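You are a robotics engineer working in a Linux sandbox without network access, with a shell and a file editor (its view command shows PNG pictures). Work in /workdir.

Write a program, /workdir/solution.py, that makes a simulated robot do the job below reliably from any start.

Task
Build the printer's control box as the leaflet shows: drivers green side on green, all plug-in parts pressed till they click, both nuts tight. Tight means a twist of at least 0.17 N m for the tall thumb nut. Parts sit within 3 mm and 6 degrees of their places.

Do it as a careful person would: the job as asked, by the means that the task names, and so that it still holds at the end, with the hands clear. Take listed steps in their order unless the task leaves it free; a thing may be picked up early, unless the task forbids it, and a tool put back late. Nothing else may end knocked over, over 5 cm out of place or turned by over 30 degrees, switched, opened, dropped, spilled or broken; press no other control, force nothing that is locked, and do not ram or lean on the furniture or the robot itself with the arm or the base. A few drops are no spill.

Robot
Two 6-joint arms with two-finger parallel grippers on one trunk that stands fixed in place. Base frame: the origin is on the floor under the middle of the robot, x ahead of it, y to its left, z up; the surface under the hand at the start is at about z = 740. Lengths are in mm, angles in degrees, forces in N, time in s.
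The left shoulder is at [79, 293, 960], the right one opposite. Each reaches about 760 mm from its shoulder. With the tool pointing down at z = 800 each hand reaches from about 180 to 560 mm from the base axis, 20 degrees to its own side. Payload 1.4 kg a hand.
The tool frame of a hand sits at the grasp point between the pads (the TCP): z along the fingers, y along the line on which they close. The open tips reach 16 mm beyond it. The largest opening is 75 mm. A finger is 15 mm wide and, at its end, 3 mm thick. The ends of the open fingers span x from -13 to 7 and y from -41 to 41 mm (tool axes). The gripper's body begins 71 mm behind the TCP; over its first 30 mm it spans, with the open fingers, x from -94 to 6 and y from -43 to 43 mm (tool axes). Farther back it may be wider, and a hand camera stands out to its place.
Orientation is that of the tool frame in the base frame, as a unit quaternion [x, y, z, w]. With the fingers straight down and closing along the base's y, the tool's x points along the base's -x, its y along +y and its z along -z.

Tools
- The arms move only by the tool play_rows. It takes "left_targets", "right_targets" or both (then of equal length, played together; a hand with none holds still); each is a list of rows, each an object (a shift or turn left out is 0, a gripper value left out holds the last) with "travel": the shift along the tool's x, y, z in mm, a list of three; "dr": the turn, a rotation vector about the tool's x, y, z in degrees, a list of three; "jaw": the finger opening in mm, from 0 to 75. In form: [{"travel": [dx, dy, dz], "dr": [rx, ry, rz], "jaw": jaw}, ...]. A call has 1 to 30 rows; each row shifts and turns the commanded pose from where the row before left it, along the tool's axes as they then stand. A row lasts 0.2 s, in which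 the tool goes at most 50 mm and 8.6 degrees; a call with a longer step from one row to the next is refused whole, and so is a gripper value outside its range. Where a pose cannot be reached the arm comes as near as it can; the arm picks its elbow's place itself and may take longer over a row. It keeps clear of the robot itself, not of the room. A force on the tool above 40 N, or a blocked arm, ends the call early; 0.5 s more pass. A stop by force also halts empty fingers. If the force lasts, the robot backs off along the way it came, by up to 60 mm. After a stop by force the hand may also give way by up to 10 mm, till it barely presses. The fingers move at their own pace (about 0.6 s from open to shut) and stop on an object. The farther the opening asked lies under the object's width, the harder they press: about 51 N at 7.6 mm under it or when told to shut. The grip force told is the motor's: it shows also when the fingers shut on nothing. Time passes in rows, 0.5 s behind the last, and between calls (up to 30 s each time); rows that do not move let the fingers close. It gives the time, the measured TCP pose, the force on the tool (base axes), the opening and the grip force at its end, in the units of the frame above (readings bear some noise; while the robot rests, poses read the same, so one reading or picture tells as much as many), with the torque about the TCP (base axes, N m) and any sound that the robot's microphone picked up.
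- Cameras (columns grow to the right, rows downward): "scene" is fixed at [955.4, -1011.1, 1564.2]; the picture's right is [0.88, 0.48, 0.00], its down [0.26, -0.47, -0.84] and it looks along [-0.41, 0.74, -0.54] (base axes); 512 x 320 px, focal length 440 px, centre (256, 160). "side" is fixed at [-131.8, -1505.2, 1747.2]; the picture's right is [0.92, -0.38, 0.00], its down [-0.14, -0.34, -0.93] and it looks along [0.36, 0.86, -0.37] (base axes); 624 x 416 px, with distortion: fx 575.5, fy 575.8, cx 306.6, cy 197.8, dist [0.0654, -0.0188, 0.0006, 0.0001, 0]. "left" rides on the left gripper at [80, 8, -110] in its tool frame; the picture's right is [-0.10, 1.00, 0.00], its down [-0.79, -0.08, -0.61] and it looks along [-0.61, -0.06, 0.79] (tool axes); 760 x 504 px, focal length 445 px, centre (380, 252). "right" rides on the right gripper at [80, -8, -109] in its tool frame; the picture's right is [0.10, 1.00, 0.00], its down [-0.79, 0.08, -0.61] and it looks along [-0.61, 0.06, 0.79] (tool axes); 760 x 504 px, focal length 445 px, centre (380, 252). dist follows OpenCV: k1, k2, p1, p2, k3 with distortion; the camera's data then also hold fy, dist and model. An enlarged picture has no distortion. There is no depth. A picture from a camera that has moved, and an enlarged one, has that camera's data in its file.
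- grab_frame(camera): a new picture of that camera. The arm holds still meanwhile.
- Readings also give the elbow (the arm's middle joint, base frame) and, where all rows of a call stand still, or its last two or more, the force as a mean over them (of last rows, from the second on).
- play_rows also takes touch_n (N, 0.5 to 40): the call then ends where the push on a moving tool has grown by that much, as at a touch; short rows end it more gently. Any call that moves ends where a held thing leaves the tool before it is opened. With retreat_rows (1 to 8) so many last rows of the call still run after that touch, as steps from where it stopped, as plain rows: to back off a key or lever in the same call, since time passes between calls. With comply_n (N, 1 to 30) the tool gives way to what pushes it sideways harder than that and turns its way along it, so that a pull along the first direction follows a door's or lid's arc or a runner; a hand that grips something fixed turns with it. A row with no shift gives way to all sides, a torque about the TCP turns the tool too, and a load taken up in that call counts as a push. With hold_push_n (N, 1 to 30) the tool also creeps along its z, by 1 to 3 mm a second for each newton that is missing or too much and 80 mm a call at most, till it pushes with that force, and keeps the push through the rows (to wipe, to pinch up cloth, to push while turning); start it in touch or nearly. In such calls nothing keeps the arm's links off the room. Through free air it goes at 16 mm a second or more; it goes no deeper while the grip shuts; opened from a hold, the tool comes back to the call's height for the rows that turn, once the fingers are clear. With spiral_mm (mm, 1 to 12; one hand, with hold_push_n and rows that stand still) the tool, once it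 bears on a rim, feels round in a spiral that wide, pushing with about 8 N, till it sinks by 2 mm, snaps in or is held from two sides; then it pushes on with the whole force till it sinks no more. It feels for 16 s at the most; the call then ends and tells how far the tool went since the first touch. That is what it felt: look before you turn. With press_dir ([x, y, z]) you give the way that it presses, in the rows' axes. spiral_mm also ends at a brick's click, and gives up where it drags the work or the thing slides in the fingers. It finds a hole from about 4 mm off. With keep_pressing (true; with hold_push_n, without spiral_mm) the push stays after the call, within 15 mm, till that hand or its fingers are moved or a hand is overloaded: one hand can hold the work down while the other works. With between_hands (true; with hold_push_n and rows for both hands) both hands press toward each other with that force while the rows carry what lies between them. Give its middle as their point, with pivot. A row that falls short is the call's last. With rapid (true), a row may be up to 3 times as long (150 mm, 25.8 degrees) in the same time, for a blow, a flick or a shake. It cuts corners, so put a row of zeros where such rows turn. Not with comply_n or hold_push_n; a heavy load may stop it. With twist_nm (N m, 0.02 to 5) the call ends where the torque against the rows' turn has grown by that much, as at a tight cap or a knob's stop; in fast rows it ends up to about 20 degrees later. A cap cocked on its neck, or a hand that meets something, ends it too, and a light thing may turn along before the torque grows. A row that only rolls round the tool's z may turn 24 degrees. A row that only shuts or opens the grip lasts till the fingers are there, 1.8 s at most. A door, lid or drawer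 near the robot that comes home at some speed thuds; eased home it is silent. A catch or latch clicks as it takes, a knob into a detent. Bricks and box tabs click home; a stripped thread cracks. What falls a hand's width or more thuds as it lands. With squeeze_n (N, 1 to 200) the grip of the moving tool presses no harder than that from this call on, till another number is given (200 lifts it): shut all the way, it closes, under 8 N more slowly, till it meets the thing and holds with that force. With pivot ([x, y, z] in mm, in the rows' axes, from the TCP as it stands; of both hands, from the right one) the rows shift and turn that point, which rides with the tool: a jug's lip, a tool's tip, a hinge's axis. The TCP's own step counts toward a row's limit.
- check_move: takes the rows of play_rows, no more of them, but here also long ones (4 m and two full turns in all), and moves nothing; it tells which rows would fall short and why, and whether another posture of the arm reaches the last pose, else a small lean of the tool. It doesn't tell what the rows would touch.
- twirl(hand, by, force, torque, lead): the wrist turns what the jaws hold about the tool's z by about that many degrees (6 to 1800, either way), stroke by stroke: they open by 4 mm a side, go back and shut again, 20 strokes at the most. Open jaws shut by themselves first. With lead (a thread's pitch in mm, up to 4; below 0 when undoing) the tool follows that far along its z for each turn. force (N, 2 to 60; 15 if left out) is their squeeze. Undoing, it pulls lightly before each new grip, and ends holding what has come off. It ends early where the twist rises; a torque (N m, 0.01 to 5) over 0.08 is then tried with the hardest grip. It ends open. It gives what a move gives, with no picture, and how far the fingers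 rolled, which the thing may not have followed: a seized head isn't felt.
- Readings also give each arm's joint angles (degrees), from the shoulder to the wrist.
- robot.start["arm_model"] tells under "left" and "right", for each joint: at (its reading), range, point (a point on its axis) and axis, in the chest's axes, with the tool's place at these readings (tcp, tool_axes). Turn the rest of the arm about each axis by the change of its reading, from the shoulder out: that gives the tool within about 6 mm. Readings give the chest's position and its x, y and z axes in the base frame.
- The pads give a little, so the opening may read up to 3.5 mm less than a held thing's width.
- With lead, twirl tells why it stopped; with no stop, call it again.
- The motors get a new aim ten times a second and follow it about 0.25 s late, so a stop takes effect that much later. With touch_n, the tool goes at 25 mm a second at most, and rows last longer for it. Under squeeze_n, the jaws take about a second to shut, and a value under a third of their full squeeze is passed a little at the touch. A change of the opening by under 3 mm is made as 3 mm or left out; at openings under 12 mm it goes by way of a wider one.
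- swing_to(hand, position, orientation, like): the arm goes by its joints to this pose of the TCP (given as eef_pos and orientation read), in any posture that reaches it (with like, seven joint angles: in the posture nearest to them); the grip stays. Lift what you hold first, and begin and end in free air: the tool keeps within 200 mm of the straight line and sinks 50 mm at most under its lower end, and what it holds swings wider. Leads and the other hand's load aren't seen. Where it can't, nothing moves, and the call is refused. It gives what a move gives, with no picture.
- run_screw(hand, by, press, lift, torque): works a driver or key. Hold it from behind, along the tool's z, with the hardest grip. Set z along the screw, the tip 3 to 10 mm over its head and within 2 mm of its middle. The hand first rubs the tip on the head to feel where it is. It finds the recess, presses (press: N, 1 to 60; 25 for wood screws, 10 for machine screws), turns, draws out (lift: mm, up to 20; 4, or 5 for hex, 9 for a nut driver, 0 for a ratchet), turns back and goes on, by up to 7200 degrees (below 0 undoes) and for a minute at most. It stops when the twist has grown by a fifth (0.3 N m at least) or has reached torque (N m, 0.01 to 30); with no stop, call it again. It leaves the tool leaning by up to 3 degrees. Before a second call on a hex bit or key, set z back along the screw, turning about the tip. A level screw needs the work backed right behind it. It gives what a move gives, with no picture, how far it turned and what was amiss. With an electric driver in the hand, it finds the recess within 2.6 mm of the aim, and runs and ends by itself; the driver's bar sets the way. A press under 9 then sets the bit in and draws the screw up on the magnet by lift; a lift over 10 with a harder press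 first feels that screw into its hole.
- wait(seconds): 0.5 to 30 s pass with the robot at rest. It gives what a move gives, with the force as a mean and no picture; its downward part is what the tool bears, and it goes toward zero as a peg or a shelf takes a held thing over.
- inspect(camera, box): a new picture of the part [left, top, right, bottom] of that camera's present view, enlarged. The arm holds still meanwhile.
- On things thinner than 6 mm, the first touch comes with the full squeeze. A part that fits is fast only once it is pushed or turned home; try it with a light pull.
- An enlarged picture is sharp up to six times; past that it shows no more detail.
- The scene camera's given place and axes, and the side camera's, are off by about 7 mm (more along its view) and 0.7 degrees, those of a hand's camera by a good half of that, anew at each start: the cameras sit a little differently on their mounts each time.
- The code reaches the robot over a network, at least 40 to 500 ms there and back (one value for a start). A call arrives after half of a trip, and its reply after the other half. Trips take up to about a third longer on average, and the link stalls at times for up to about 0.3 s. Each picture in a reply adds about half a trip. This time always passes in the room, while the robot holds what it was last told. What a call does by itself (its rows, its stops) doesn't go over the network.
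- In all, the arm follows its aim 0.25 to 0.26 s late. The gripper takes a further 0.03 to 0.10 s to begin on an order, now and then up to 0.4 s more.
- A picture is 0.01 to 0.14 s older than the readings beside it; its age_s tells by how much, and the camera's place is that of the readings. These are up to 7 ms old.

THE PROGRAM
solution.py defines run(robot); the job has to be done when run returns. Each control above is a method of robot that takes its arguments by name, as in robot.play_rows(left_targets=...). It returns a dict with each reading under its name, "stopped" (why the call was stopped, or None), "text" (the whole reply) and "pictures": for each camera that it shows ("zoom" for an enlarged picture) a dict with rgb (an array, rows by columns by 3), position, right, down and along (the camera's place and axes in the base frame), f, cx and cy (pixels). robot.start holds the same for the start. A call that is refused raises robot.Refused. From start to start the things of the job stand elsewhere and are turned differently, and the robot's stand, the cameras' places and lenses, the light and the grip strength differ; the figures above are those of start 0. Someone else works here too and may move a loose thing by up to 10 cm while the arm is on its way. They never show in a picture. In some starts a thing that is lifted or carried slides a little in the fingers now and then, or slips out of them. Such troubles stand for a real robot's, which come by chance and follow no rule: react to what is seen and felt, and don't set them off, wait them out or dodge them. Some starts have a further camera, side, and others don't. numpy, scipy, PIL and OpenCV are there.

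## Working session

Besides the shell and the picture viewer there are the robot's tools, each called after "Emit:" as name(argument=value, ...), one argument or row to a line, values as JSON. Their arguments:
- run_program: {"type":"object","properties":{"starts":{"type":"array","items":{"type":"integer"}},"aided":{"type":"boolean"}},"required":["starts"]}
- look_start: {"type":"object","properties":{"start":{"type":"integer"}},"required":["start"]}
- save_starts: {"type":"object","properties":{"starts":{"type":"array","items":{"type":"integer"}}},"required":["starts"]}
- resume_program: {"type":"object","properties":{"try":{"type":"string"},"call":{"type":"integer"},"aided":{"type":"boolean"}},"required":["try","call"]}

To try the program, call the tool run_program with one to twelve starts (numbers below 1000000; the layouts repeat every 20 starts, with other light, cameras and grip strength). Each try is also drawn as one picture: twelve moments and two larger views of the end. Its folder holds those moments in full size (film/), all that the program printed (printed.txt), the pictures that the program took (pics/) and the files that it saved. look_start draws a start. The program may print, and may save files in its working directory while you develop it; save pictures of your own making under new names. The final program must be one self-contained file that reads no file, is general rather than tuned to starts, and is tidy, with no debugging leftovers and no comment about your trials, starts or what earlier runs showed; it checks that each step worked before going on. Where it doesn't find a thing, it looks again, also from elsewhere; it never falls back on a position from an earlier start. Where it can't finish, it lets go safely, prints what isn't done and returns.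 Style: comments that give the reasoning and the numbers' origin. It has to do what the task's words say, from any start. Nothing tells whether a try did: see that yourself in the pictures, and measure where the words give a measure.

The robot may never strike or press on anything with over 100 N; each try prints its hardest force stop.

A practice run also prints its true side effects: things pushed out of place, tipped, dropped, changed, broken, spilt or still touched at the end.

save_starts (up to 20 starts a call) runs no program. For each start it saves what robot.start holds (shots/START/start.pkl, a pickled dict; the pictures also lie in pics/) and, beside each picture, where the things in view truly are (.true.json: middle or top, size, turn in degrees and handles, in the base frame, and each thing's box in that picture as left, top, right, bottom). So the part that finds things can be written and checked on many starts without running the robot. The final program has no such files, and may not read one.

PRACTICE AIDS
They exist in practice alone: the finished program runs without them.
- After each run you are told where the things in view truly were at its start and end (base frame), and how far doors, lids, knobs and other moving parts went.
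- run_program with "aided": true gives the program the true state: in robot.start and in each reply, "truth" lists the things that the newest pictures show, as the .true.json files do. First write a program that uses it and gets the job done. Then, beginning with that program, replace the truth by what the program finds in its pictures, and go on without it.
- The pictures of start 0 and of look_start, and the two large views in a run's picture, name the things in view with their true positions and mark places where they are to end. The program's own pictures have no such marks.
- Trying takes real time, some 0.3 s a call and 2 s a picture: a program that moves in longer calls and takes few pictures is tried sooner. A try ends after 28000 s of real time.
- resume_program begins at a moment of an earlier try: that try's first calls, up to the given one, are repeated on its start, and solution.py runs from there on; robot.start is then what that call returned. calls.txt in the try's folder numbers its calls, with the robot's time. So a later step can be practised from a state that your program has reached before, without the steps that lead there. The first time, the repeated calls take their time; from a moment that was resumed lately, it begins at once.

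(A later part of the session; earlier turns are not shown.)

```bash
cd /workdir && cat src/70_search.py src/80_plan.py
```

```text
# ---------------------------------------------------------------------------
# Finding the parts, and calibrating the arms on the way
# ---------------------------------------------------------------------------

# The part of the table that the hands can serve, as cells 30 mm apart.
CELLS = np.array(list(itertools.product(range(130, 700, 30), range(-500, 660, 30), [TABLE + 10])), float)


def spots(hand, view, kind):
    """Where patches of the kind's colours and size lie (base frame), apart from the parts that are known."""
    scores = colour_scores(view.levels[0])
    # Red is taken widely, since the glossy fuse mirrors the green card; so it takes in the terminal's orange.
    mask = np.uint8(scores[..., kind.colours].sum(-1) - scores[..., ORANGE] * (kind is FUSE) > 0.5)
    for part in hand.bench.parts:
        for colour, corners in part.kind.shape.solids:
            points = carry(inv(hand.eye) @ part.T, corners)
            if colour in kind.colours and points[:, 2].min() > 20 and not part.lost:
                hull = cv2.convexHull(np.int32(view.pixel(points)))
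                cv2.polylines(cv2.fillConvexPoly(mask, hull, 0), [hull], True, 0, 7 if part.kind is kind else 13)
    count, labels = cv2.connectedComponents(cv2.dilate(mask, np.ones((5, 5), np.uint8)))
    found = []
    for label in range(1, count):
        pixels = np.argwhere((labels == label) & (mask > 0))[:, ::-1]
        ray = hand.eye[:3, :3] @ view.ray(pixels.mean(0))
        depth = (TABLE + 6 + min(kind.shape.radius / 3, 20) - hand.eye[2, 3]) / min(ray[2], -0.1)
        place, area = hand.eye[:3, 3] + depth * ray, len(pixels) * (depth / view.f) ** 2
        if (kind.area[0] < area < kind.area[1] and view.holds(pixels.mean(0), 15)
                and norm((CELLS - place)[:, :2], axis=1).min() < 40):
            found.append((area, place))
    return [place for _, place in sorted(found, key=lambda item: -item[0])]


def recognise(kind, view, place, up, blockers):
    """Fit a kind of part in any attitude near place (camera frame); a large part that lies is right side up."""
    allowed = None if kind.small or up is None else lambda turns: turns[:, :, 2] @ up > 0.9
    starts = [T for _, T in kind.templates.guesses(view, place, allowed, 4 if allowed else 8)]
    found = best_fit(kind.shape, starts, [view], blockers)
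    found = best_fit(kind.shape, [found.T] + [found.T @ mimic for mimic in kind.mimics], [view], blockers)
    return retilt(kind.shape, found, [view], blockers) if kind.small else found


def identify(hand, kind, place, slack=0):
    """Enlarge a spot. Returns the new part that lies there and its score, or None and 0.

    Its size in the picture tells its distance, so prints and things on the floor come out at a wrong height.
    """
    size = kind.shape.radius * (1.7 if kind is CASE else 1.3)
    view = hand.zoom(place + np.vstack([np.eye(3), -np.eye(3)]) * size, 0.2 * size)
    back, part = inv(hand.eye), Part(kind, shift(place))
    if kind is CASE:
        found = recognise_case(view, back, hand.blockers())
    else:
        found = recognise(kind, view, carry(back, place), back[:3, 2], hand.blockers())
    for base in (base for base in hand.bench.built if base.kind is kind and base.lost):
        # What has been plugged in hides some of it.
        riders = [(other.kind.shape, found.T @ inv(base.T) @ other.T) for other in hand.bench.built if other.kind.small]
        found = track(kind.shape, found.T, [view], hand.blockers() + riders, 8, (4, 3))
    if not hand.note(part, found, view, hand.blockers()):
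        return None, 0
    whole = view.holds(view.pixel(carry(found.T, kind.shape.corners))).mean() > (0.5 if kind is CASE else 0.9)
    known = any(other.kind is kind and not other.lost
                and norm(other.middle - part.middle) < (20 if gap(other.T, part.T)[1] < 12 and other in hand.bench.built else 10)
                for other in hand.bench.parts)
    lying = -20 - slack < part.corners[:, 2].min() - TABLE < 45 + slack
    return (part, found.score) if found.quality > 0.3 and whole and lying and not known else (None, 0)


def recognise_case(view, back, blockers):
    """The case lies flat, so its yellow bar tells its pose but for the side on which the body lies."""
    mask = np.uint8(colour_scores(view.levels[0])[..., GOLD] > 0.5)
    count, labels, sizes, _ = cv2.connectedComponentsWithStats(mask)
    starts, eye = [], inv(back)
    for label in 1 + np.argsort(-sizes[1:, cv2.CC_STAT_AREA])[:2]:
        rays = view.ray(np.argwhere(labels == label)[:, ::-1]) @ back[:3, :3]
        bar = eye[:3, 3] + rays * ((TABLE + 10 - eye[2, 3]) / rays[:, 2:])
        along = np.linalg.svd(bar - bar.mean(0), full_matrices=False)[2][0]
        starts += [back @ pose(turn((heading(along) + yaw) * Z), bar.mean(0)) @ shift([0, 52.5, -10])
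                   for yaw in (-2, 2, 178, 182)]
    rough = best_fit(CASE.shape, starts, [view], blockers, ((6, 6, 2), (0.3, 0.3, 4)))
    return track(CASE.shape, rough.T, [view], blockers, 8, (4, (0.5, 0.5, 2))) if starts else rough


def coverage(hand, poses, points=CELLS):
    """For each tool pose, which points its camera shows well: near, steeply, and not behind the open fingers."""
    eyes = poses @ hand.mount
    x, y, z = carry_each(inv(eyes), points).transpose(2, 0, 1)
    rays = points - eyes[:, None, :3, 3]
    distance = norm(rays, axis=2)
    free = (y < -0.15 * z) | (np.abs(x) < 0.2 * z) & (y < 0.3 * z) | (np.abs(x) > 0.5 * z + y) & (y < 0.1 * z)
    return free & (np.abs(x) < 0.78 * z) & (y > -0.52 * z) & (distance < 520) & (rays[..., 2] < -0.62 * distance)


def survey(bench, wanted, near=None, views=14, slack=0):
    """Look over the table until the wanted numbers of parts are known, each time from the place that
    shows most of what has been seen least. With near, the cells around that point count most."""
    def missing():
        return [kind for kind, n in wanted.items() if sum(part.kind is kind and not part.lost for part in bench.parts) < n]

    worth, dismissed, doubtful = np.ones(len(CELLS)), [], []
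    if near is not None:
        worth = 0.02 + np.exp(-0.5 * (norm((CELLS - near)[:, :2], axis=1) / 120) ** 2)
    for _ in range(views):
        if not missing():
            break
        options = []
        for hand in (hand for hand in bench.hands if not hand.load):
            poses = np.vstack([hand.viewpoints(target, 370, 130)[i % 3::3] for i, target in enumerate(CELLS[::11])
                               if target[1] * hand.arm.side > -120])
            gains = coverage(hand, poses) @ worth * (1 - np.abs(hand.arm.joints(poses) - hand.q).max(1) / 900)
            if hand.other.load:
                gains *= (-hand.arm.side * carry_each(poses, hand.arm.HULL)[..., 1]).max(1) < 170
            # A little chance in the choice, so that a second search doesn't repeat the first.
            gains *= bench.random.uniform(0.9, 1, len(gains))
            options.append((gains.max(), poses[gains.argmax()], hand))
        _, T, hand = max(options, key=lambda option: option[0])
        hand.other.withdraw()
        hand.travel(T)
        hand.set_jaws(75)
        worth[coverage(hand, hand.T[None])[0]] *= 0.1
        view = hand.photo()
        for kind in missing():
            # Parts that touch make one spot, so the spots are told anew after each find.
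            tried = []
            while kind in missing():
                places = [place for place in spots(hand, view, kind) if all(norm(place - other) > 5 for other in tried)
                          and sum(k is kind and norm(place - other) < 25 for k, other in dismissed) < 2]
                if not places:
                    break
                place = places[0]
                tried.append(place)
                if coverage(hand, hand.T[None], place[None]).all():
                    part, score = identify(hand, kind, place, slack)
                    # A weak find counts only when a second view has it at the same place.
                    if part and (score > 1.1 or any(other.kind is kind and norm(other.middle - part.middle) < 12
                                                    and gap(eye, hand.eye)[0] > 40 for other, eye in doubtful)):
                        bench.add(part)
                        continue
                    if part:
                        doubtful.append((part, hand.eye))
                    else:
                        dismissed.append((kind, place))
                # Ill seen from here: worth a look from elsewhere.
                worth[norm(CELLS - place, axis=1).argmin()] += 0.05 * worth.sum() * (kind in missing())
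    return missing()


def fit_mount(hand, views):
    """Find how the camera sits on the hand; along its view that may be 15 mm from what is told. In the
    median of several pictures the background fades, and the front half of the open fingers stays sharp."""
    view = View(dict(views[0].picture, rgb=np.median([view.picture['rgb'] for view in views], axis=0)), hand.white)
    shape = Shape(finger_solids(75))
    shape.weights *= (shape.points[:, 2] > -35) & (np.abs(shape.tangents[:, 2]) > 0.1)
    fits = [fit(shape, shift([0, y, z]) @ inv(hand.mount), [view], 8, doubt=(10, 0.3)) for y in (-6, 0, 6) for z in (-12, 0, 12)]
    hand.mount = inv(max(fits, key=lambda found: found.quality).T)


def sight(hand, card, count=6):
    """Look at the card from postures as unlike as can be. Returns the sightings, for calibrate()."""
    hand.other.withdraw()
    hand.set_jaws(75)
    poses = np.vstack([hand.viewpoints(card.middle, distance, 120) for distance in (270, 330, 390)])
    joints, chosen = hand.arm.joints(poses), [hand.arm.room(poses).argmax()]
    while len(chosen) < count:
        chosen.append(norm((joints[:, None] - joints[chosen]) / [1, 1, 1, 1, 1, 2], axis=2).min(1).argmax())
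    seen, views = [], []
    for i in sorted(chosen, key=lambda i: abs(joints[i, 5] - 118 * np.sign(hand.q[5]))):
        hand.travel(poses[i])
        views.append(hand.photo())
        for place in sorted(spots(hand, views[-1], CARD), key=lambda place: norm(place - card.middle))[:1]:
            part, _ = identify(hand, CARD, place, slack=40)
            if part:
                seen.append((hand.q, inv(hand.eye) @ part.T))
    fit_mount(hand, views)
    return [(hand.arm, q, hand.mount @ T) for q, T in seen]


def calibrate_on_card(bench):
    """Both hands look at the card, the part with the most edges. Should it be moved meanwhile, begin again."""
    for _ in range(3):
        if survey(bench, {CARD: 1}, near=np.array([450, 0, TABLE]), slack=40):
            break
        card = bench.parts.pop()
        sightings = [sight(hand, card) for hand in bench.hands]
        if min(map(len, sightings)) >= 4:
            good = np.split(calibrate(sum(sightings, [])) < 5, [len(sightings[0])])
            if min(map(sum, good)) >= 4:
                return
    raise Trouble('the card could not be seen well enough to calibrate the arms')


# ---------------------------------------------------------------------------
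# Planning: which hand takes a part how, and how it is turned by passing it from hand to hand.
# Costs are on one scale, on which a handover counts 10; what can't be done costs infinity.
# ---------------------------------------------------------------------------

# The fingers come up to a part this far from it on each side, and look first from this far back.
PLAY, STANDOFF = 4, 45
# A nut is started on its thread by this many degrees before it is let go.
FIRST_TURN = 60


def over(values, limit):
    return np.maximum(values - limit, 0)


def reach_cost(hand, *stacks):
    """The cost of being in each of several poses: near a joint's end the soft arm falls short."""
    room = np.min([hand.arm.room(poses) for poses in stacks], axis=0)
    return np.where(room > 2, 0.04 * over(14, room) ** 2, np.inf)


def tilt_of(poses):
    return np.degrees(np.arccos(np.clip(-poses[..., 2, 2], -1, 1)))


def crowding(bench, part, T, width):
    """The cost of the hand's nearness, at pose T, to the other parts, the leaflet and unknown ground."""
    hand = gripper(round(width), PLAY)
    skin, least = carry(T, hand.skin), 10
    for other in bench.parts:
        if other is not part and norm(other.middle - T[:3, 3]) < other.kind.shape.radius + 110:
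            bulk, back = other.kind.bulk, inv(other.T)
            least = min(least, (bulk.clearance(carry(back, skin)) - hand.slack).min(),
                        hand.clearance(carry(inv(T) @ other.T, bulk.points)).min())
    if bench.overstep(skin) > 10:
        return np.inf
    sides = ConvexHull(bench.ground).equations
    beyond = (skin[skin[:, 2] < TABLE + Hand.TRAVEL, :2] @ sides[:, :2].T + sides[:, 2]).max(initial=0)
    return over(3.5, least) ** 2 + over(beyond, 15) ** 1.5 / 25 + 0.3 * over(bench.overstep(skin), -10)


def pick_options(hand, part):
    """For each grasp of a lying part, its cost and the tool's pose in the part's frame.

    The hand may lean sideways a little, since the part lines up with the pads as they shut,
    and may stay higher to keep the fingertips above whatever the part lies on.
    """
    grasps, floor = part.kind.grasps, part.corners[:, 2].min()
    costs, chosen = np.full(len(grasps), np.inf), [None] * len(grasps)
    for skew in (0, -8, 8, -16, 16):
        poses = part.T @ np.array([grasp.T for grasp in grasps]) @ shift(12 * Z) @ spin(skew * X) @ shift(-12 * Z)
        lift = np.array([over(floor + 0.7, carry(T, gripper(round(grasp.width), PLAY).corners)[:, 2].min())
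                         for T, grasp in zip(poses, grasps)])
        poses[:, 2, 3] += lift
        rough = (reach_cost(hand, poses, poses @ shift(-STANDOFF * Z)) + (tilt_of(poses) / 22) ** 2
                 + (skew / 6) ** 2 + 0.6 * lift ** 2 + [grasp.cost for grasp in grasps])
        for i, grasp in enumerate(grasps):
            if rough[i] < costs[i] and lift[i] < grasp.depth + 1 and tilt_of(poses[i]) < 55:
                cost = (rough[i] + crowding(hand.bench, part, poses[i], grasp.width)
                        + 18 * sum(map(grasp.likeness, part.failed)))
                if cost < costs[i]:
                    costs[i], chosen[i] = cost, inv(part.T) @ poses[i]
    return costs, chosen


def finish_options(hand, part, grasps, seat, check=True):
    """For each grasp, the cost of setting the part on its seat with it, and the best of the part's twins."""
    kind, costs = part.kind, []
    for twin in kind.twins:
        poses = seat @ twin @ np.array([grasp.T for grasp in grasps])
        stacks = [poses, shift(30 * Z) @ poses]
        if kind is NUT:
            stacks += [seat @ spin(-share * FIRST_TURN * Z) @ inv(seat) @ poses for share in (0.5, 1)]
        cost = reach_cost(hand, *stacks) + (tilt_of(poses) / kind.lean) ** 2 * 9 + [grasp.cost for grasp in grasps]
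        cost[tilt_of(poses) > kind.lean] = np.inf
        for i in np.flatnonzero(np.isfinite(cost) & check):
            near = crowding(hand.bench, part, poses[i], grasps[i].width)
            cost[i] += near if near < 9 else np.inf
        costs.append(cost)
    return np.min(costs, axis=0), [kind.twins[i] for i in np.argmin(costs, axis=0)]


def holding_option(hand, hood, seat):
    """How this hand best presses on the hood (at that pose) while the other turns the nut on this seat: cost and pose.

    The turning hand sweeps a cone, from 25 mm round its tips to 110 mm round its body. This hand
    has to keep out of that, and its wrist on its own side.
    """
    stud = (hood @ seat)[:3, 3]
    places = carry(hood, [[-np.sign(seat[0, 3]) * x, y, 34] for x, y in ((58, 0), (54, -32), (54, 32), (0, -35), (0, 35))])
    poses = stack(np.tile(ATTITUDES, (len(places), 1, 1)), np.repeat(places, len(ATTITUDES), axis=0)) @ shift(-TIP * Z)
    costs = reach_cost(hand, poses, shift(30 * Z) @ poses) + (tilt_of(poses) / 30) ** 2
    poses, costs = poses[np.isfinite(costs)], costs[np.isfinite(costs)]
    if not len(poses):
        return np.inf, None
    skin = carry_each(poses, gripper(0).skin)
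    clear = (norm((skin - stud)[..., :2], axis=2) - np.interp(skin[..., 2] - stud[2], (31, 105), (25, 110))).min(1)
    beside = (carry_each(poses, -hand.arm.TOOL[None])[:, 0, 1] - stud[1]) * hand.arm.side
    costs += (over(50, clear) / 20) ** 2 + (over(160, beside) / 40) ** 2 + 0.3 * over(hand.bench.overstep(skin), -10)
    costs[(clear < 5) | (beside < 50) | (carry(inv(hood), skin)[..., 2].min(1) < 34 - 6)] = np.inf
    return costs.min(), poses[costs.argmin()]


def turning_option(hand, hood, seat):
    """How this hand best turns the nut on this seat: cost, its pose in the hood's frame as a stroke begins,
    and the stroke's degrees. Far out it has to lean, and to make do with short strokes.

    The pads are 40 mm over the seat: on the knob from the first turn to the last, with their tips
    5 mm over the hood's top.
    """
    options = []
    for lean in (0, 12, 24):
        grasps = np.array([seat @ pose(turn(-yaw * Z) @ DOWN @ turn(-lean * Y), 40 * Z) @ shift([1, 0, -9])
                           for yaw in range(0, 360, 10)])
        poses = hood @ grasps
        costs = (reach_cost(hand, poses, poses @ shift(-STANDOFF * Z))
                 + 0.1 * over(hand.bench.overstep(carry_each(poses, Arm.HULL)), -10))
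        for stroke in (60, 100, 140):
            total = np.max([np.roll(costs, -k) for k in range(stroke // 10 + 1)], axis=0) + (lean / 12) ** 2 + 140 / stroke
            options.append((total.min(), grasps[total.argmin()], stroke))
    return min(options, key=lambda option: option[0])


def fastening_plan(bench, hood, seat):
    """The best way to tighten the nut on this seat: cost, turning hand, its grasp, stroke, and the other's pose."""
    plans = [(np.inf, None, None, None, None)]
    for hand in bench.hands:
        cost, grasp, stroke = turning_option(hand, hood, seat)
        if np.isfinite(cost):
            more, holder = holding_option(hand.other, hood, seat)
            plans.append((cost + more, hand, grasp, stroke, holder))
    return min(plans, key=lambda plan: plan[0])


def shown(kind, give, takes):
    """For each taking grasp, the share of the part that its camera sees past the giver's fingers."""
    back, middle = inv(give.T), kind.shape.middle
    eyes = carry(back, [carry(take.T, [80, 0, -125]) for take in takes])
    points = carry(back, middle + 0.7 * (kind.bulk.corners - middle))
    return np.mean([fingers(round(give.width)).cast(point, eyes - point)[0] > 1 for point in points], axis=0)


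def pass_costs(kind, gives, takes, spare=0.8):
    """The cost of passing a part from each of some grasps to each of others: the hands must not touch."""
    def nearest(these, those):
        hands = [gripper(round(grasp.width), PLAY) for grasp in those]
        skin = np.vstack([carry(grasp.T, hand.skin) for grasp, hand in zip(those, hands)])
        slack, first = np.concatenate([hand.slack for hand in hands]), np.cumsum([0] + [len(h.skin) for h in hands[:-1]])
        return np.array([np.minimum.reduceat(gripper(round(g.width), PLAY).clearance(carry(inv(g.T), skin)) - slack, first)
                         for g in these])

    least = nearest(gives, takes)
    least = np.minimum(least, (least if gives is takes else nearest(takes, gives)).T)
    # The wrists can't bend far enough for the hands to face each other squarely.
    a, b = (np.array([grasp.T[:3, 2] for grasp in grasps]) for grasps in (gives, takes))
    apart = np.degrees(np.arccos(np.clip(a @ b.T, -1, 1)))
    cost = 10 + 1.5 * over(4, least) ** 2 + 0.4 * over(apart, 150) + [grasp.cost for grasp in takes]
    cost += 60 * over(0.5, np.array([shown(kind, give, takes) for give in gives]))
    return np.where((least > spare) & (apart < 167), cost, np.inf)


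@functools.lru_cache(None)
def pass_table(kind):
    return pass_costs(kind, kind.grasps, kind.grasps)


def meeting_poses(giver):
    """Poses in which a hand can hold a part out to the other, midway between them and well over the table."""
    places = giver.bench.random.uniform([340, -90, 870], [450, 90, 1010], (12000, 3))
    poses = stack(Rotation.from_quat(giver.bench.random.normal(size=(len(places), 4))).as_matrix(), places)
    poses = poses[poses[:, 1, 2] * giver.arm.side < 0.2]
    return poses[np.isfinite(meeting_cost(giver, poses))]


def meeting_cost(hand, poses):
    cost = reach_cost(hand, poses, poses @ shift(-STANDOFF * Z)) + 4 * over(poses[:, 1, 2] * hand.arm.side, -0.3)
    fine = np.flatnonzero(np.isfinite(cost))
    points = carry_each(poses[fine], gripper(30).corners)
    cost[fine[(points[..., 2].min(1) < TABLE + Hand.TRAVEL) | (hand.bench.overstep(points) > 0)]] = np.inf
    return cost


def meeting(giver, poses, relative):
    """The best of the giver's poses for a taker that stands so relative to it: low, lest a part falls far,
    and away from the table's near edge."""
    cost = (meeting_cost(giver, poses) + meeting_cost(giver.other, poses @ relative)
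            + (poses[:, 2, 3] - 870) / 70 + (450 - poses[:, 0, 3]) / 70)
    return cost.min(), poses[cost.argmin()]


def costs_to_go(bench, part, seat):
    """For each hand and grasp, the cost from there to the seat, by three handovers at most."""
    finish = {hand: finish_options(hand, part, part.kind.grasps, seat)[0] for hand in bench.hands}
    costs = finish
    for _ in range(3 * part.kind.small):
        costs = {hand: np.minimum(finish[hand], (pass_table(part.kind) + costs[hand.other]).min(1)) for hand in bench.hands}
    return costs


def case_options(bench, case, loads, seats):
    """Where the case may be pulled to, as (cost of the move, cost of the work there, hand, grasp, pose).

    It only goes toward the robot, along the lane in which it stands, and may be turned. loads are
    the large parts that are still to be put on, with their seats, and seats those of the nuts. The
    plug-in parts need no reckoning: where a hand can turn both nuts, it reaches the sockets between them.
    """
    picks = {(hand, part): pick_options(hand, part)[0] for hand in bench.hands for part in [case] + [p for p, _ in loads]}

    def work(T):
        cost = sum((2 if part.kind is CARD else 1)
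                   * min((picks[hand, part] + finish_options(hand, part, part.kind.grasps, T @ seat, False)[0]).min()
                         for hand in bench.hands).clip(0, 60) for part, seat in loads)
        return cost + sum(min(40, fastening_plan(bench, T @ HOOD_SEAT, seat)[0]) for seat in seats)

    def shoving(way):
        points = np.vstack([np.zeros((1, 3))] + [part.corners for part in bench.parts if part not in bench.built])
        least = min(CASE.bulk.clearance(carry(inv(T), points * [1, 1, 0] + (TABLE + 7) * Z)).min() for T in way)
        return min(0.7 * over(22, least), 20)

    options, (x, y, z) = [(0, work(case.T), None, None, case.T)], case.T[:3, 3]
    grasps = np.array([grasp.T for grasp in CASE.grasps])
    # At x = 390 it still stands wholly on a table whose edge may be as far out as 310.
    for goal_x, yaw in itertools.product({min(x, 390), min(x, 420), min(x, 450)}, range(-180, 180, 15)):
        goal = pose(turn(yaw * Z) @ case.T[:3, :3], [goal_x, y, z])
        way = [blend(case.T, goal, share) for share in np.linspace(0.1, 1, 10)]
        costs = {hand: picks[hand, case] + reach_cost(hand, *(T @ grasps for T in way)) for hand in bench.hands}
        hand = min(costs, key=lambda hand: costs[hand].min())
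        options.append((3 + costs[hand].min() + abs(yaw) / 45 + shoving(way), work(goal), hand, costs[hand].argmin(), goal))
    return options
```

```bash
cd /workdir && cat src/85_skills.py
```

```text
# ---------------------------------------------------------------------------
# Skills: taking, passing, and setting in
# ---------------------------------------------------------------------------

def close_in(hand, part, grasp):
    """Bring the open fingers round a part in steps. After each the part is measured anew by this
    hand's own camera, so the arm's errors drop out."""
    planned, passed, seen = part.T, part is hand.other.load, 0
    mark = hand.bench.top if part in hand.bench.built else part
    hand.travel(part.T @ grasp.T @ shift(-STANDOFF * Z))
    # Where a finger has found no room, open less widely.
    hand.set_jaws(grasp.width + 2 * (PLAY if passed or not part.failed else 2.5))
    for back in (STANDOFF, 24, 9):
        hand.settle(part.T @ grasp.T @ shift(-back * Z), 1.5 if back > 20 else 0.8, tries=2)
        if gap(hand.T, part.T @ grasp.T)[0] > back + 20:
            raise Trouble(f'the {hand.name} hand does not get to the {part.kind.name}')
        shows = hand.measure(mark, 4 if seen else 14, (3 if seen else 8, 3 if passed or seen else 8))
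        seen += shows
        if back < STANDOFF and not seen or back < 20 and not shows and seen < 2:
            part.lost = not passed
            raise Trouble(f'the {part.kind.name} is not where it was')
        if gap(planned, part.T)[1] > 12:
            raise Trouble(f'the {part.kind.name} is turned otherwise than it seemed')
    hand.settle(part.T @ grasp.T @ shift(-4 * Z), 0.6, tries=3)
    hand.settle(part.T @ grasp.T, 0.8, tries=2)
    # A finger may have come down on the rim of a board. That will do if the pads have enough of the part.
    kind, got = part.kind, Grasp(inv(part.T) @ hand.T, grasp.width)
    short = (inv(got.T) @ grasp.T)[2, 3] > grasp.depth - (0.5 if hand.touching else -1)
    if short and (passed or not kind.small or kind.overlap(kind.pinched(got).T, got.width, 0.7) < 3):
        raise Trouble(f'something is in the way beside the {part.kind.name}')


def grip(hand, part, grasp):
    """Shut the fingers. The pads give by up to 3.5 mm; they centre the part and line it up."""
    hand.shut()
    if not max(grasp.width - 4.5, 0.8) < hand.opening < grasp.width + 2:
        part.lost = part is not hand.other.load
        raise Trouble(f'the {hand.name} hand missed the {part.kind.name}')
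    hand.load, hand.hold = part, part.kind.pinched(Grasp(inv(part.T) @ hand.T, grasp.width, grasp.depth))


def let_go(hand, opening, back=STANDOFF):
    hand.load = None
    hand.set_jaws(opening)
    hand.follow([hand.T @ shift(-back * Z)], pace=12)


def take(hand, part, grasp):
    """Grip a part that lies or that the other hand holds. If that fails, back off and shun this grasp,
    unless it was planned on a wrong attitude."""
    planned = part.T
    try:
        close_in(hand, part, grasp)
        grip(hand, part, grasp)
    except Trouble:
        if gap(planned, part.T)[1] <= 12:
            part.failed.append(grasp)
        let_go(hand, max(hand.opening, grasp.width + 2 * PLAY))
        raise
    part.failed = []


def check_load(hand):
    """Measure how the load sits in the fingers. If that fits poorly it may have swung far round, so
    look for it in any attitude; or the light may spoil the picture, so turn the hand a little."""
    def worth(found):
        held = kind.overlap(inv(hand.mount @ found.T) @ shift(2 * Z), hand.opening + 1, 2.5) > 0
        return found.score * (kind.accepts(found) and held)

    part, kind = hand.load, hand.load.kind
    for _ in range(3):
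        view, blockers = hand.zoom(part.corners, 12), hand.blockers(part)
        found = hand.locate(part, 8, (4, 10), [view])
        if worth(found) < 1.15:
            pads = carry(hand.T, [12 * Z])
            view = hand.zoom(pads, 1.8 * kind.shape.radius)
            other = max((recognise(kind, view, carry(inv(hand.eye), place), None, blockers)
                         for place in (part.middle, pads[0])), key=worth)
            if worth(other) > max(worth(found) + 0.12, 1):
                found = other
        if worth(found) and hand.note(part, found, view, blockers):
            return
        hand.travel(hand.T @ spin(25 * np.sign(hand.q[5]) * hand.arm.side * Z))
    raise Trouble(f'the {kind.name} does not show in the {hand.name} hand')


def lift(hand):
    """Go straight up; and with a load, which may slip out, away from the table's near edge."""
    hand.follow([shift(25 * Z) @ hand.T], pace=10)
    T = hand.kept_out(hand.T, hand.extent)
    inward = shift(over(400, T[0, 3]) * X) @ T
    hand.follow([T] + [inward] * bool(hand.load and hand.arm.room(inward) > 4))


def pick(hand, part, grasp):
    hand.other.withdraw()
    take(hand, part, grasp)
    lift(hand)
    check_load(hand)


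def hand_over(giver, grasp, T):
    """The giver holds its load out at pose T, and the other hand takes it with this grasp."""
    taker, part = giver.other, giver.load
    taker.withdraw()
    giver.travel(T)
    giver.settle(T, 3, tries=1)
    planned = giver.hold
    check_load(giver)
    if gap(planned.T, giver.hold.T)[1] > 10 or not np.isfinite(pass_costs(part.kind, [giver.hold], [grasp], -1)).all():
        raise Trouble(f'the {part.kind.name} has slid in the {giver.name} hand')
    take(taker, part, grasp)
    let_go(giver, giver.hold.width + 2 * PLAY, STANDOFF + 15)
    giver.withdraw()
    check_load(taker)


def push(hand, force, rows=5, **options):
    """Bear straight down with this force (N); through free air the tool goes about 16 mm a second."""
    stopped = hand.play([{}] * rows, hold_push_n=force, press_dir=hand.downward, **options)['stopped']
    if stopped:
        raise Trouble(f'the {hand.name} hand was stopped: {stopped}')


def release(hand):
    """Let the bent arm relax before opening, lest it spring aside and take the part along.
    Tells whether that went smoothly."""
    opening, hand.load, smooth = hand.hold.width + 2 * PLAY, None, False
    with contextlib.suppress(Trouble):
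        push(hand, 2)
        smooth = not hand.play([{}] * 5, comply_n=1)['stopped']
    with contextlib.suppress(Trouble):
        let_go(hand, opening)
    return smooth


def misfit(part, base, seat):
    """How far the part's feet are off their places sideways, and how high the highest of them is."""
    feet = part.kind.feet
    off = carry(inv(base.T @ seat) @ part.T, feet) - feet
    return norm(off[:, :2], axis=1).max(), off[:, 2].max()


def compare(hand, base, seat, reach):
    """Measure the load and what it goes on through the same lens, so that the camera's errors cancel."""
    part, before = hand.load, hand.hold.T
    near = hand.zoom(np.vstack([part.corners, carry(base.T @ seat, part.kind.bulk.corners)]), 4)
    if not hand.measure(part, 4, (2, 4), [near]):
        check_load(hand)
    if gap(before, hand.hold.T)[1] > 15:
        raise Trouble(f'the {part.kind.name} has turned in the {hand.name} hand')
    views = [hand.zoom(base.corners, reach + 2)] + [near] * part.kind.small
    return hand.measure(base, reach, (reach / 2, 2), views)


def hover(hand, base, seat, height):
    """The tool's pose with the load's feet this high over their holes."""
    return base.T @ seat @ shift((hand.load.kind.entry + height) * Z) @ hand.hold.T


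def aim(hand, base, seat):
    """Bring the feet close over the seat. The joints have some backlash that the readings don't show,
    so the last word is the camera's."""
    def aimed(within):
        sideways, high = misfit(hand.load, base, seat)
        L('aim', height, '%.1f' % sideways, off(hand, base, seat))  #D
        return sideways < within and high < hand.load.kind.entry + 5.5

    height = 7
    hand.follow([hover(hand, base, seat, height)], pace=10)
    for _ in range(4):
        compare(hand, base, seat, 4)
        if aimed(0.8):
            return
        for _ in range(4):
            height = max(height - 1.3, 3)
            hand.follow([hover(hand, base, seat, height)], pace=10)
            if aimed(0.6):
                break


# If well aimed tries miss, the load is measured a little wrongly; then the aim goes round the seat.
ASIDE = [0 * X] * 2 + [radius * turn(degrees * Z) @ X for radius, first in ((1.1, 0), (1.7, 45), (2.4, 0))
                       for degrees in first + np.array([0, 180, 90, 270])]


def insert(hand, base, seat):
    """Lower the load until its feet are in their holes.

    Each move of the soft arm ends up to a millimetre off, about the play that the feet have, and the
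    arm is too soft to slide them sideways. So aim, touch down lightly, and on a miss lift and aim anew.
    """
    part, kind, misses = hand.load, hand.load.kind, 0
    hand.other.withdraw()
    hand.travel(hover(hand, base, seat, 32))
    seen = compare(hand, base, seat, 14)
    hand.follow([hover(hand, base, seat, 16)], pace=10)
    seen += compare(hand, base, seat, 6 if seen else 14)
    # A large part may hide the case; that has been measured just before.
    for _ in ASIDE if seen or not kind.small else []:
        target = seat @ shift(ASIDE[misses])
        aim(hand, base, target)
        push(hand, 4, rows=5 + int(kind.entry / 2))
        compare(hand, base, seat, 4)
        L('peck', misses, kind.name, '%.1f %.1f' % misfit(part, base, seat), off(hand, base, seat), 'votes %.2f' % part.votes)  #D
        sideways, high = misfit(part, base, seat)
        # From 2.2 mm off, a driver's pins go down outside the socket's walls.
        if high < kind.entry - (1.3 if kind in (NUT, FUSE) else 2.7) and sideways < (1.6 if kind is DRIVER else 4):
            return
        misses += misfit(part, base, target)[0] < 1
        hand.follow([shift((kind.entry + 7 - high) * Z) @ hand.T], pace=10)
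    base.lost = True
    part.failed += [hand.hold] * bool(seen)
    raise Trouble(f'the {kind.name} does not find its place')


def press_home(hand):
    """Push harder and harder, up to the 30 N that the tool allows, until the part clicks."""
    for force in (12, 19, 24, 27, 30, 30):
        if 'snap' in hand.bench.heard:
            break
        push(hand, force)
    if 'snap' not in hand.bench.heard:
        push(hand, 2)
        hand.load.failed.append(hand.hold)
        raise Trouble(f'the {hand.load.kind.name} does not click')


def sits(hand, part, base, seat):
    """Whether the part, let go, shows on its seat: within the task's 3 mm and 6 degrees.

    Under the hood little of the case shows, but a hood that isn't on its studs lies aslant or far off.
    """
    if part.kind is not HOOD:
        hand.measure(base, 8, (4, 2))
    if not hand.measure(part, 8, (4, 4)):
        return False
    distance, degrees = gap(base.T @ seat, part.T)
    L('sits', part.kind.name, '%.1f %.1f' % (distance, degrees), (inv(base.T @ seat) @ part.T)[:3, 3], turn_of(inv(base.T @ seat) @ part.T))  #D
    return distance < (7 if part.kind is HOOD else 2.6) and degrees < {CARD: 2.2, HOOD: 3.3}.get(part.kind, 5)


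def wind(hand, stud, degrees, **options):
    """Carry the hand round a stud (a pose, with z along it), clockwise from above."""
    steps = np.linspace(0, degrees, int(abs(degrees) / 7.5) + 2)[1:]
    return hand.follow([stud @ spin(-step * Z) @ inv(stud) @ hand.T for step in steps], **options)


def bear_on(hand, T, force, **options):
    """Press down with shut fingertips at pose T."""
    hand.travel(shift(30 * Z) @ T)
    hand.shut()
    hand.settle(shift(8 * Z) @ T, 1, tries=3)
    push(hand, 5, rows=8)
    if gap(hand.T, T)[0] > 12:
        raise Trouble(f'the {hand.name} hand does not bear where it should')
    push(hand, force, **options)


# Squeeze (N) and twist (N m) for a nut. While it runs freely the squeeze is light, since a hard one rocks the
# box. The last twist is half as much again as the task's 0.17, since it is only reckoned from the motors.
RUNNING, TIGHTENING = (14, 0.1), (200, 0.26)


def screw_down(hand, nut, hood, seat, grasp, stroke):
    """Turn the nut stroke by stroke until it is down, and then until two strokes running end at the full twist.

    The fingers go by the hood, which shows far better than the nut between them. The nut is down after
    6 turns; 10 leave room for slip.
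    """
    opening, down, stops = 40, False, 0
    close_in(hand, hood, Grasp(grasp, opening - 2 * PLAY, 6))
    for turned in range(stroke, 10 * 360, stroke):
        squeeze, twist = TIGHTENING if down else RUNNING
        try:
            hand.shut(squeeze)
            if abs(hand.opening - 23) > 4:
                hand.bench.built.remove(nut)
                nut.lost = True
                raise Trouble('the nut is not on its stud')
            start = hand.T
            stopped = wind(hand, hood.T @ seat, stroke, twist_nm=twist)
            L('stroke', down, stopped, '%.0f' % gap(start, hand.T)[1], 'w', hand.opening, 'at', (inv(hood.T @ seat) @ hand.T)[:3, 3], 'F', np.array(hand.read('contact_force')), 'Tq', np.array(hand.read('ft_torque')) * 100, tru('nut', nut), tru('case'))  #D
        finally:
            hand.set_jaws(opening)
        stops = stops + 1 if down and stopped else 0
        down = down or stopped or turned > 6 * 360
        if stops == 2:
            return
        wind(hand, hood.T @ seat, -gap(start, hand.T)[1])
        if not hand.measure(hood, 8, (4, 2)):
            hood.lost = True
            raise Trouble('the box has moved')
        hand.settle(hood.T @ grasp, 1.2, tries=2)
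    raise Trouble('the nut does not come tight')
```

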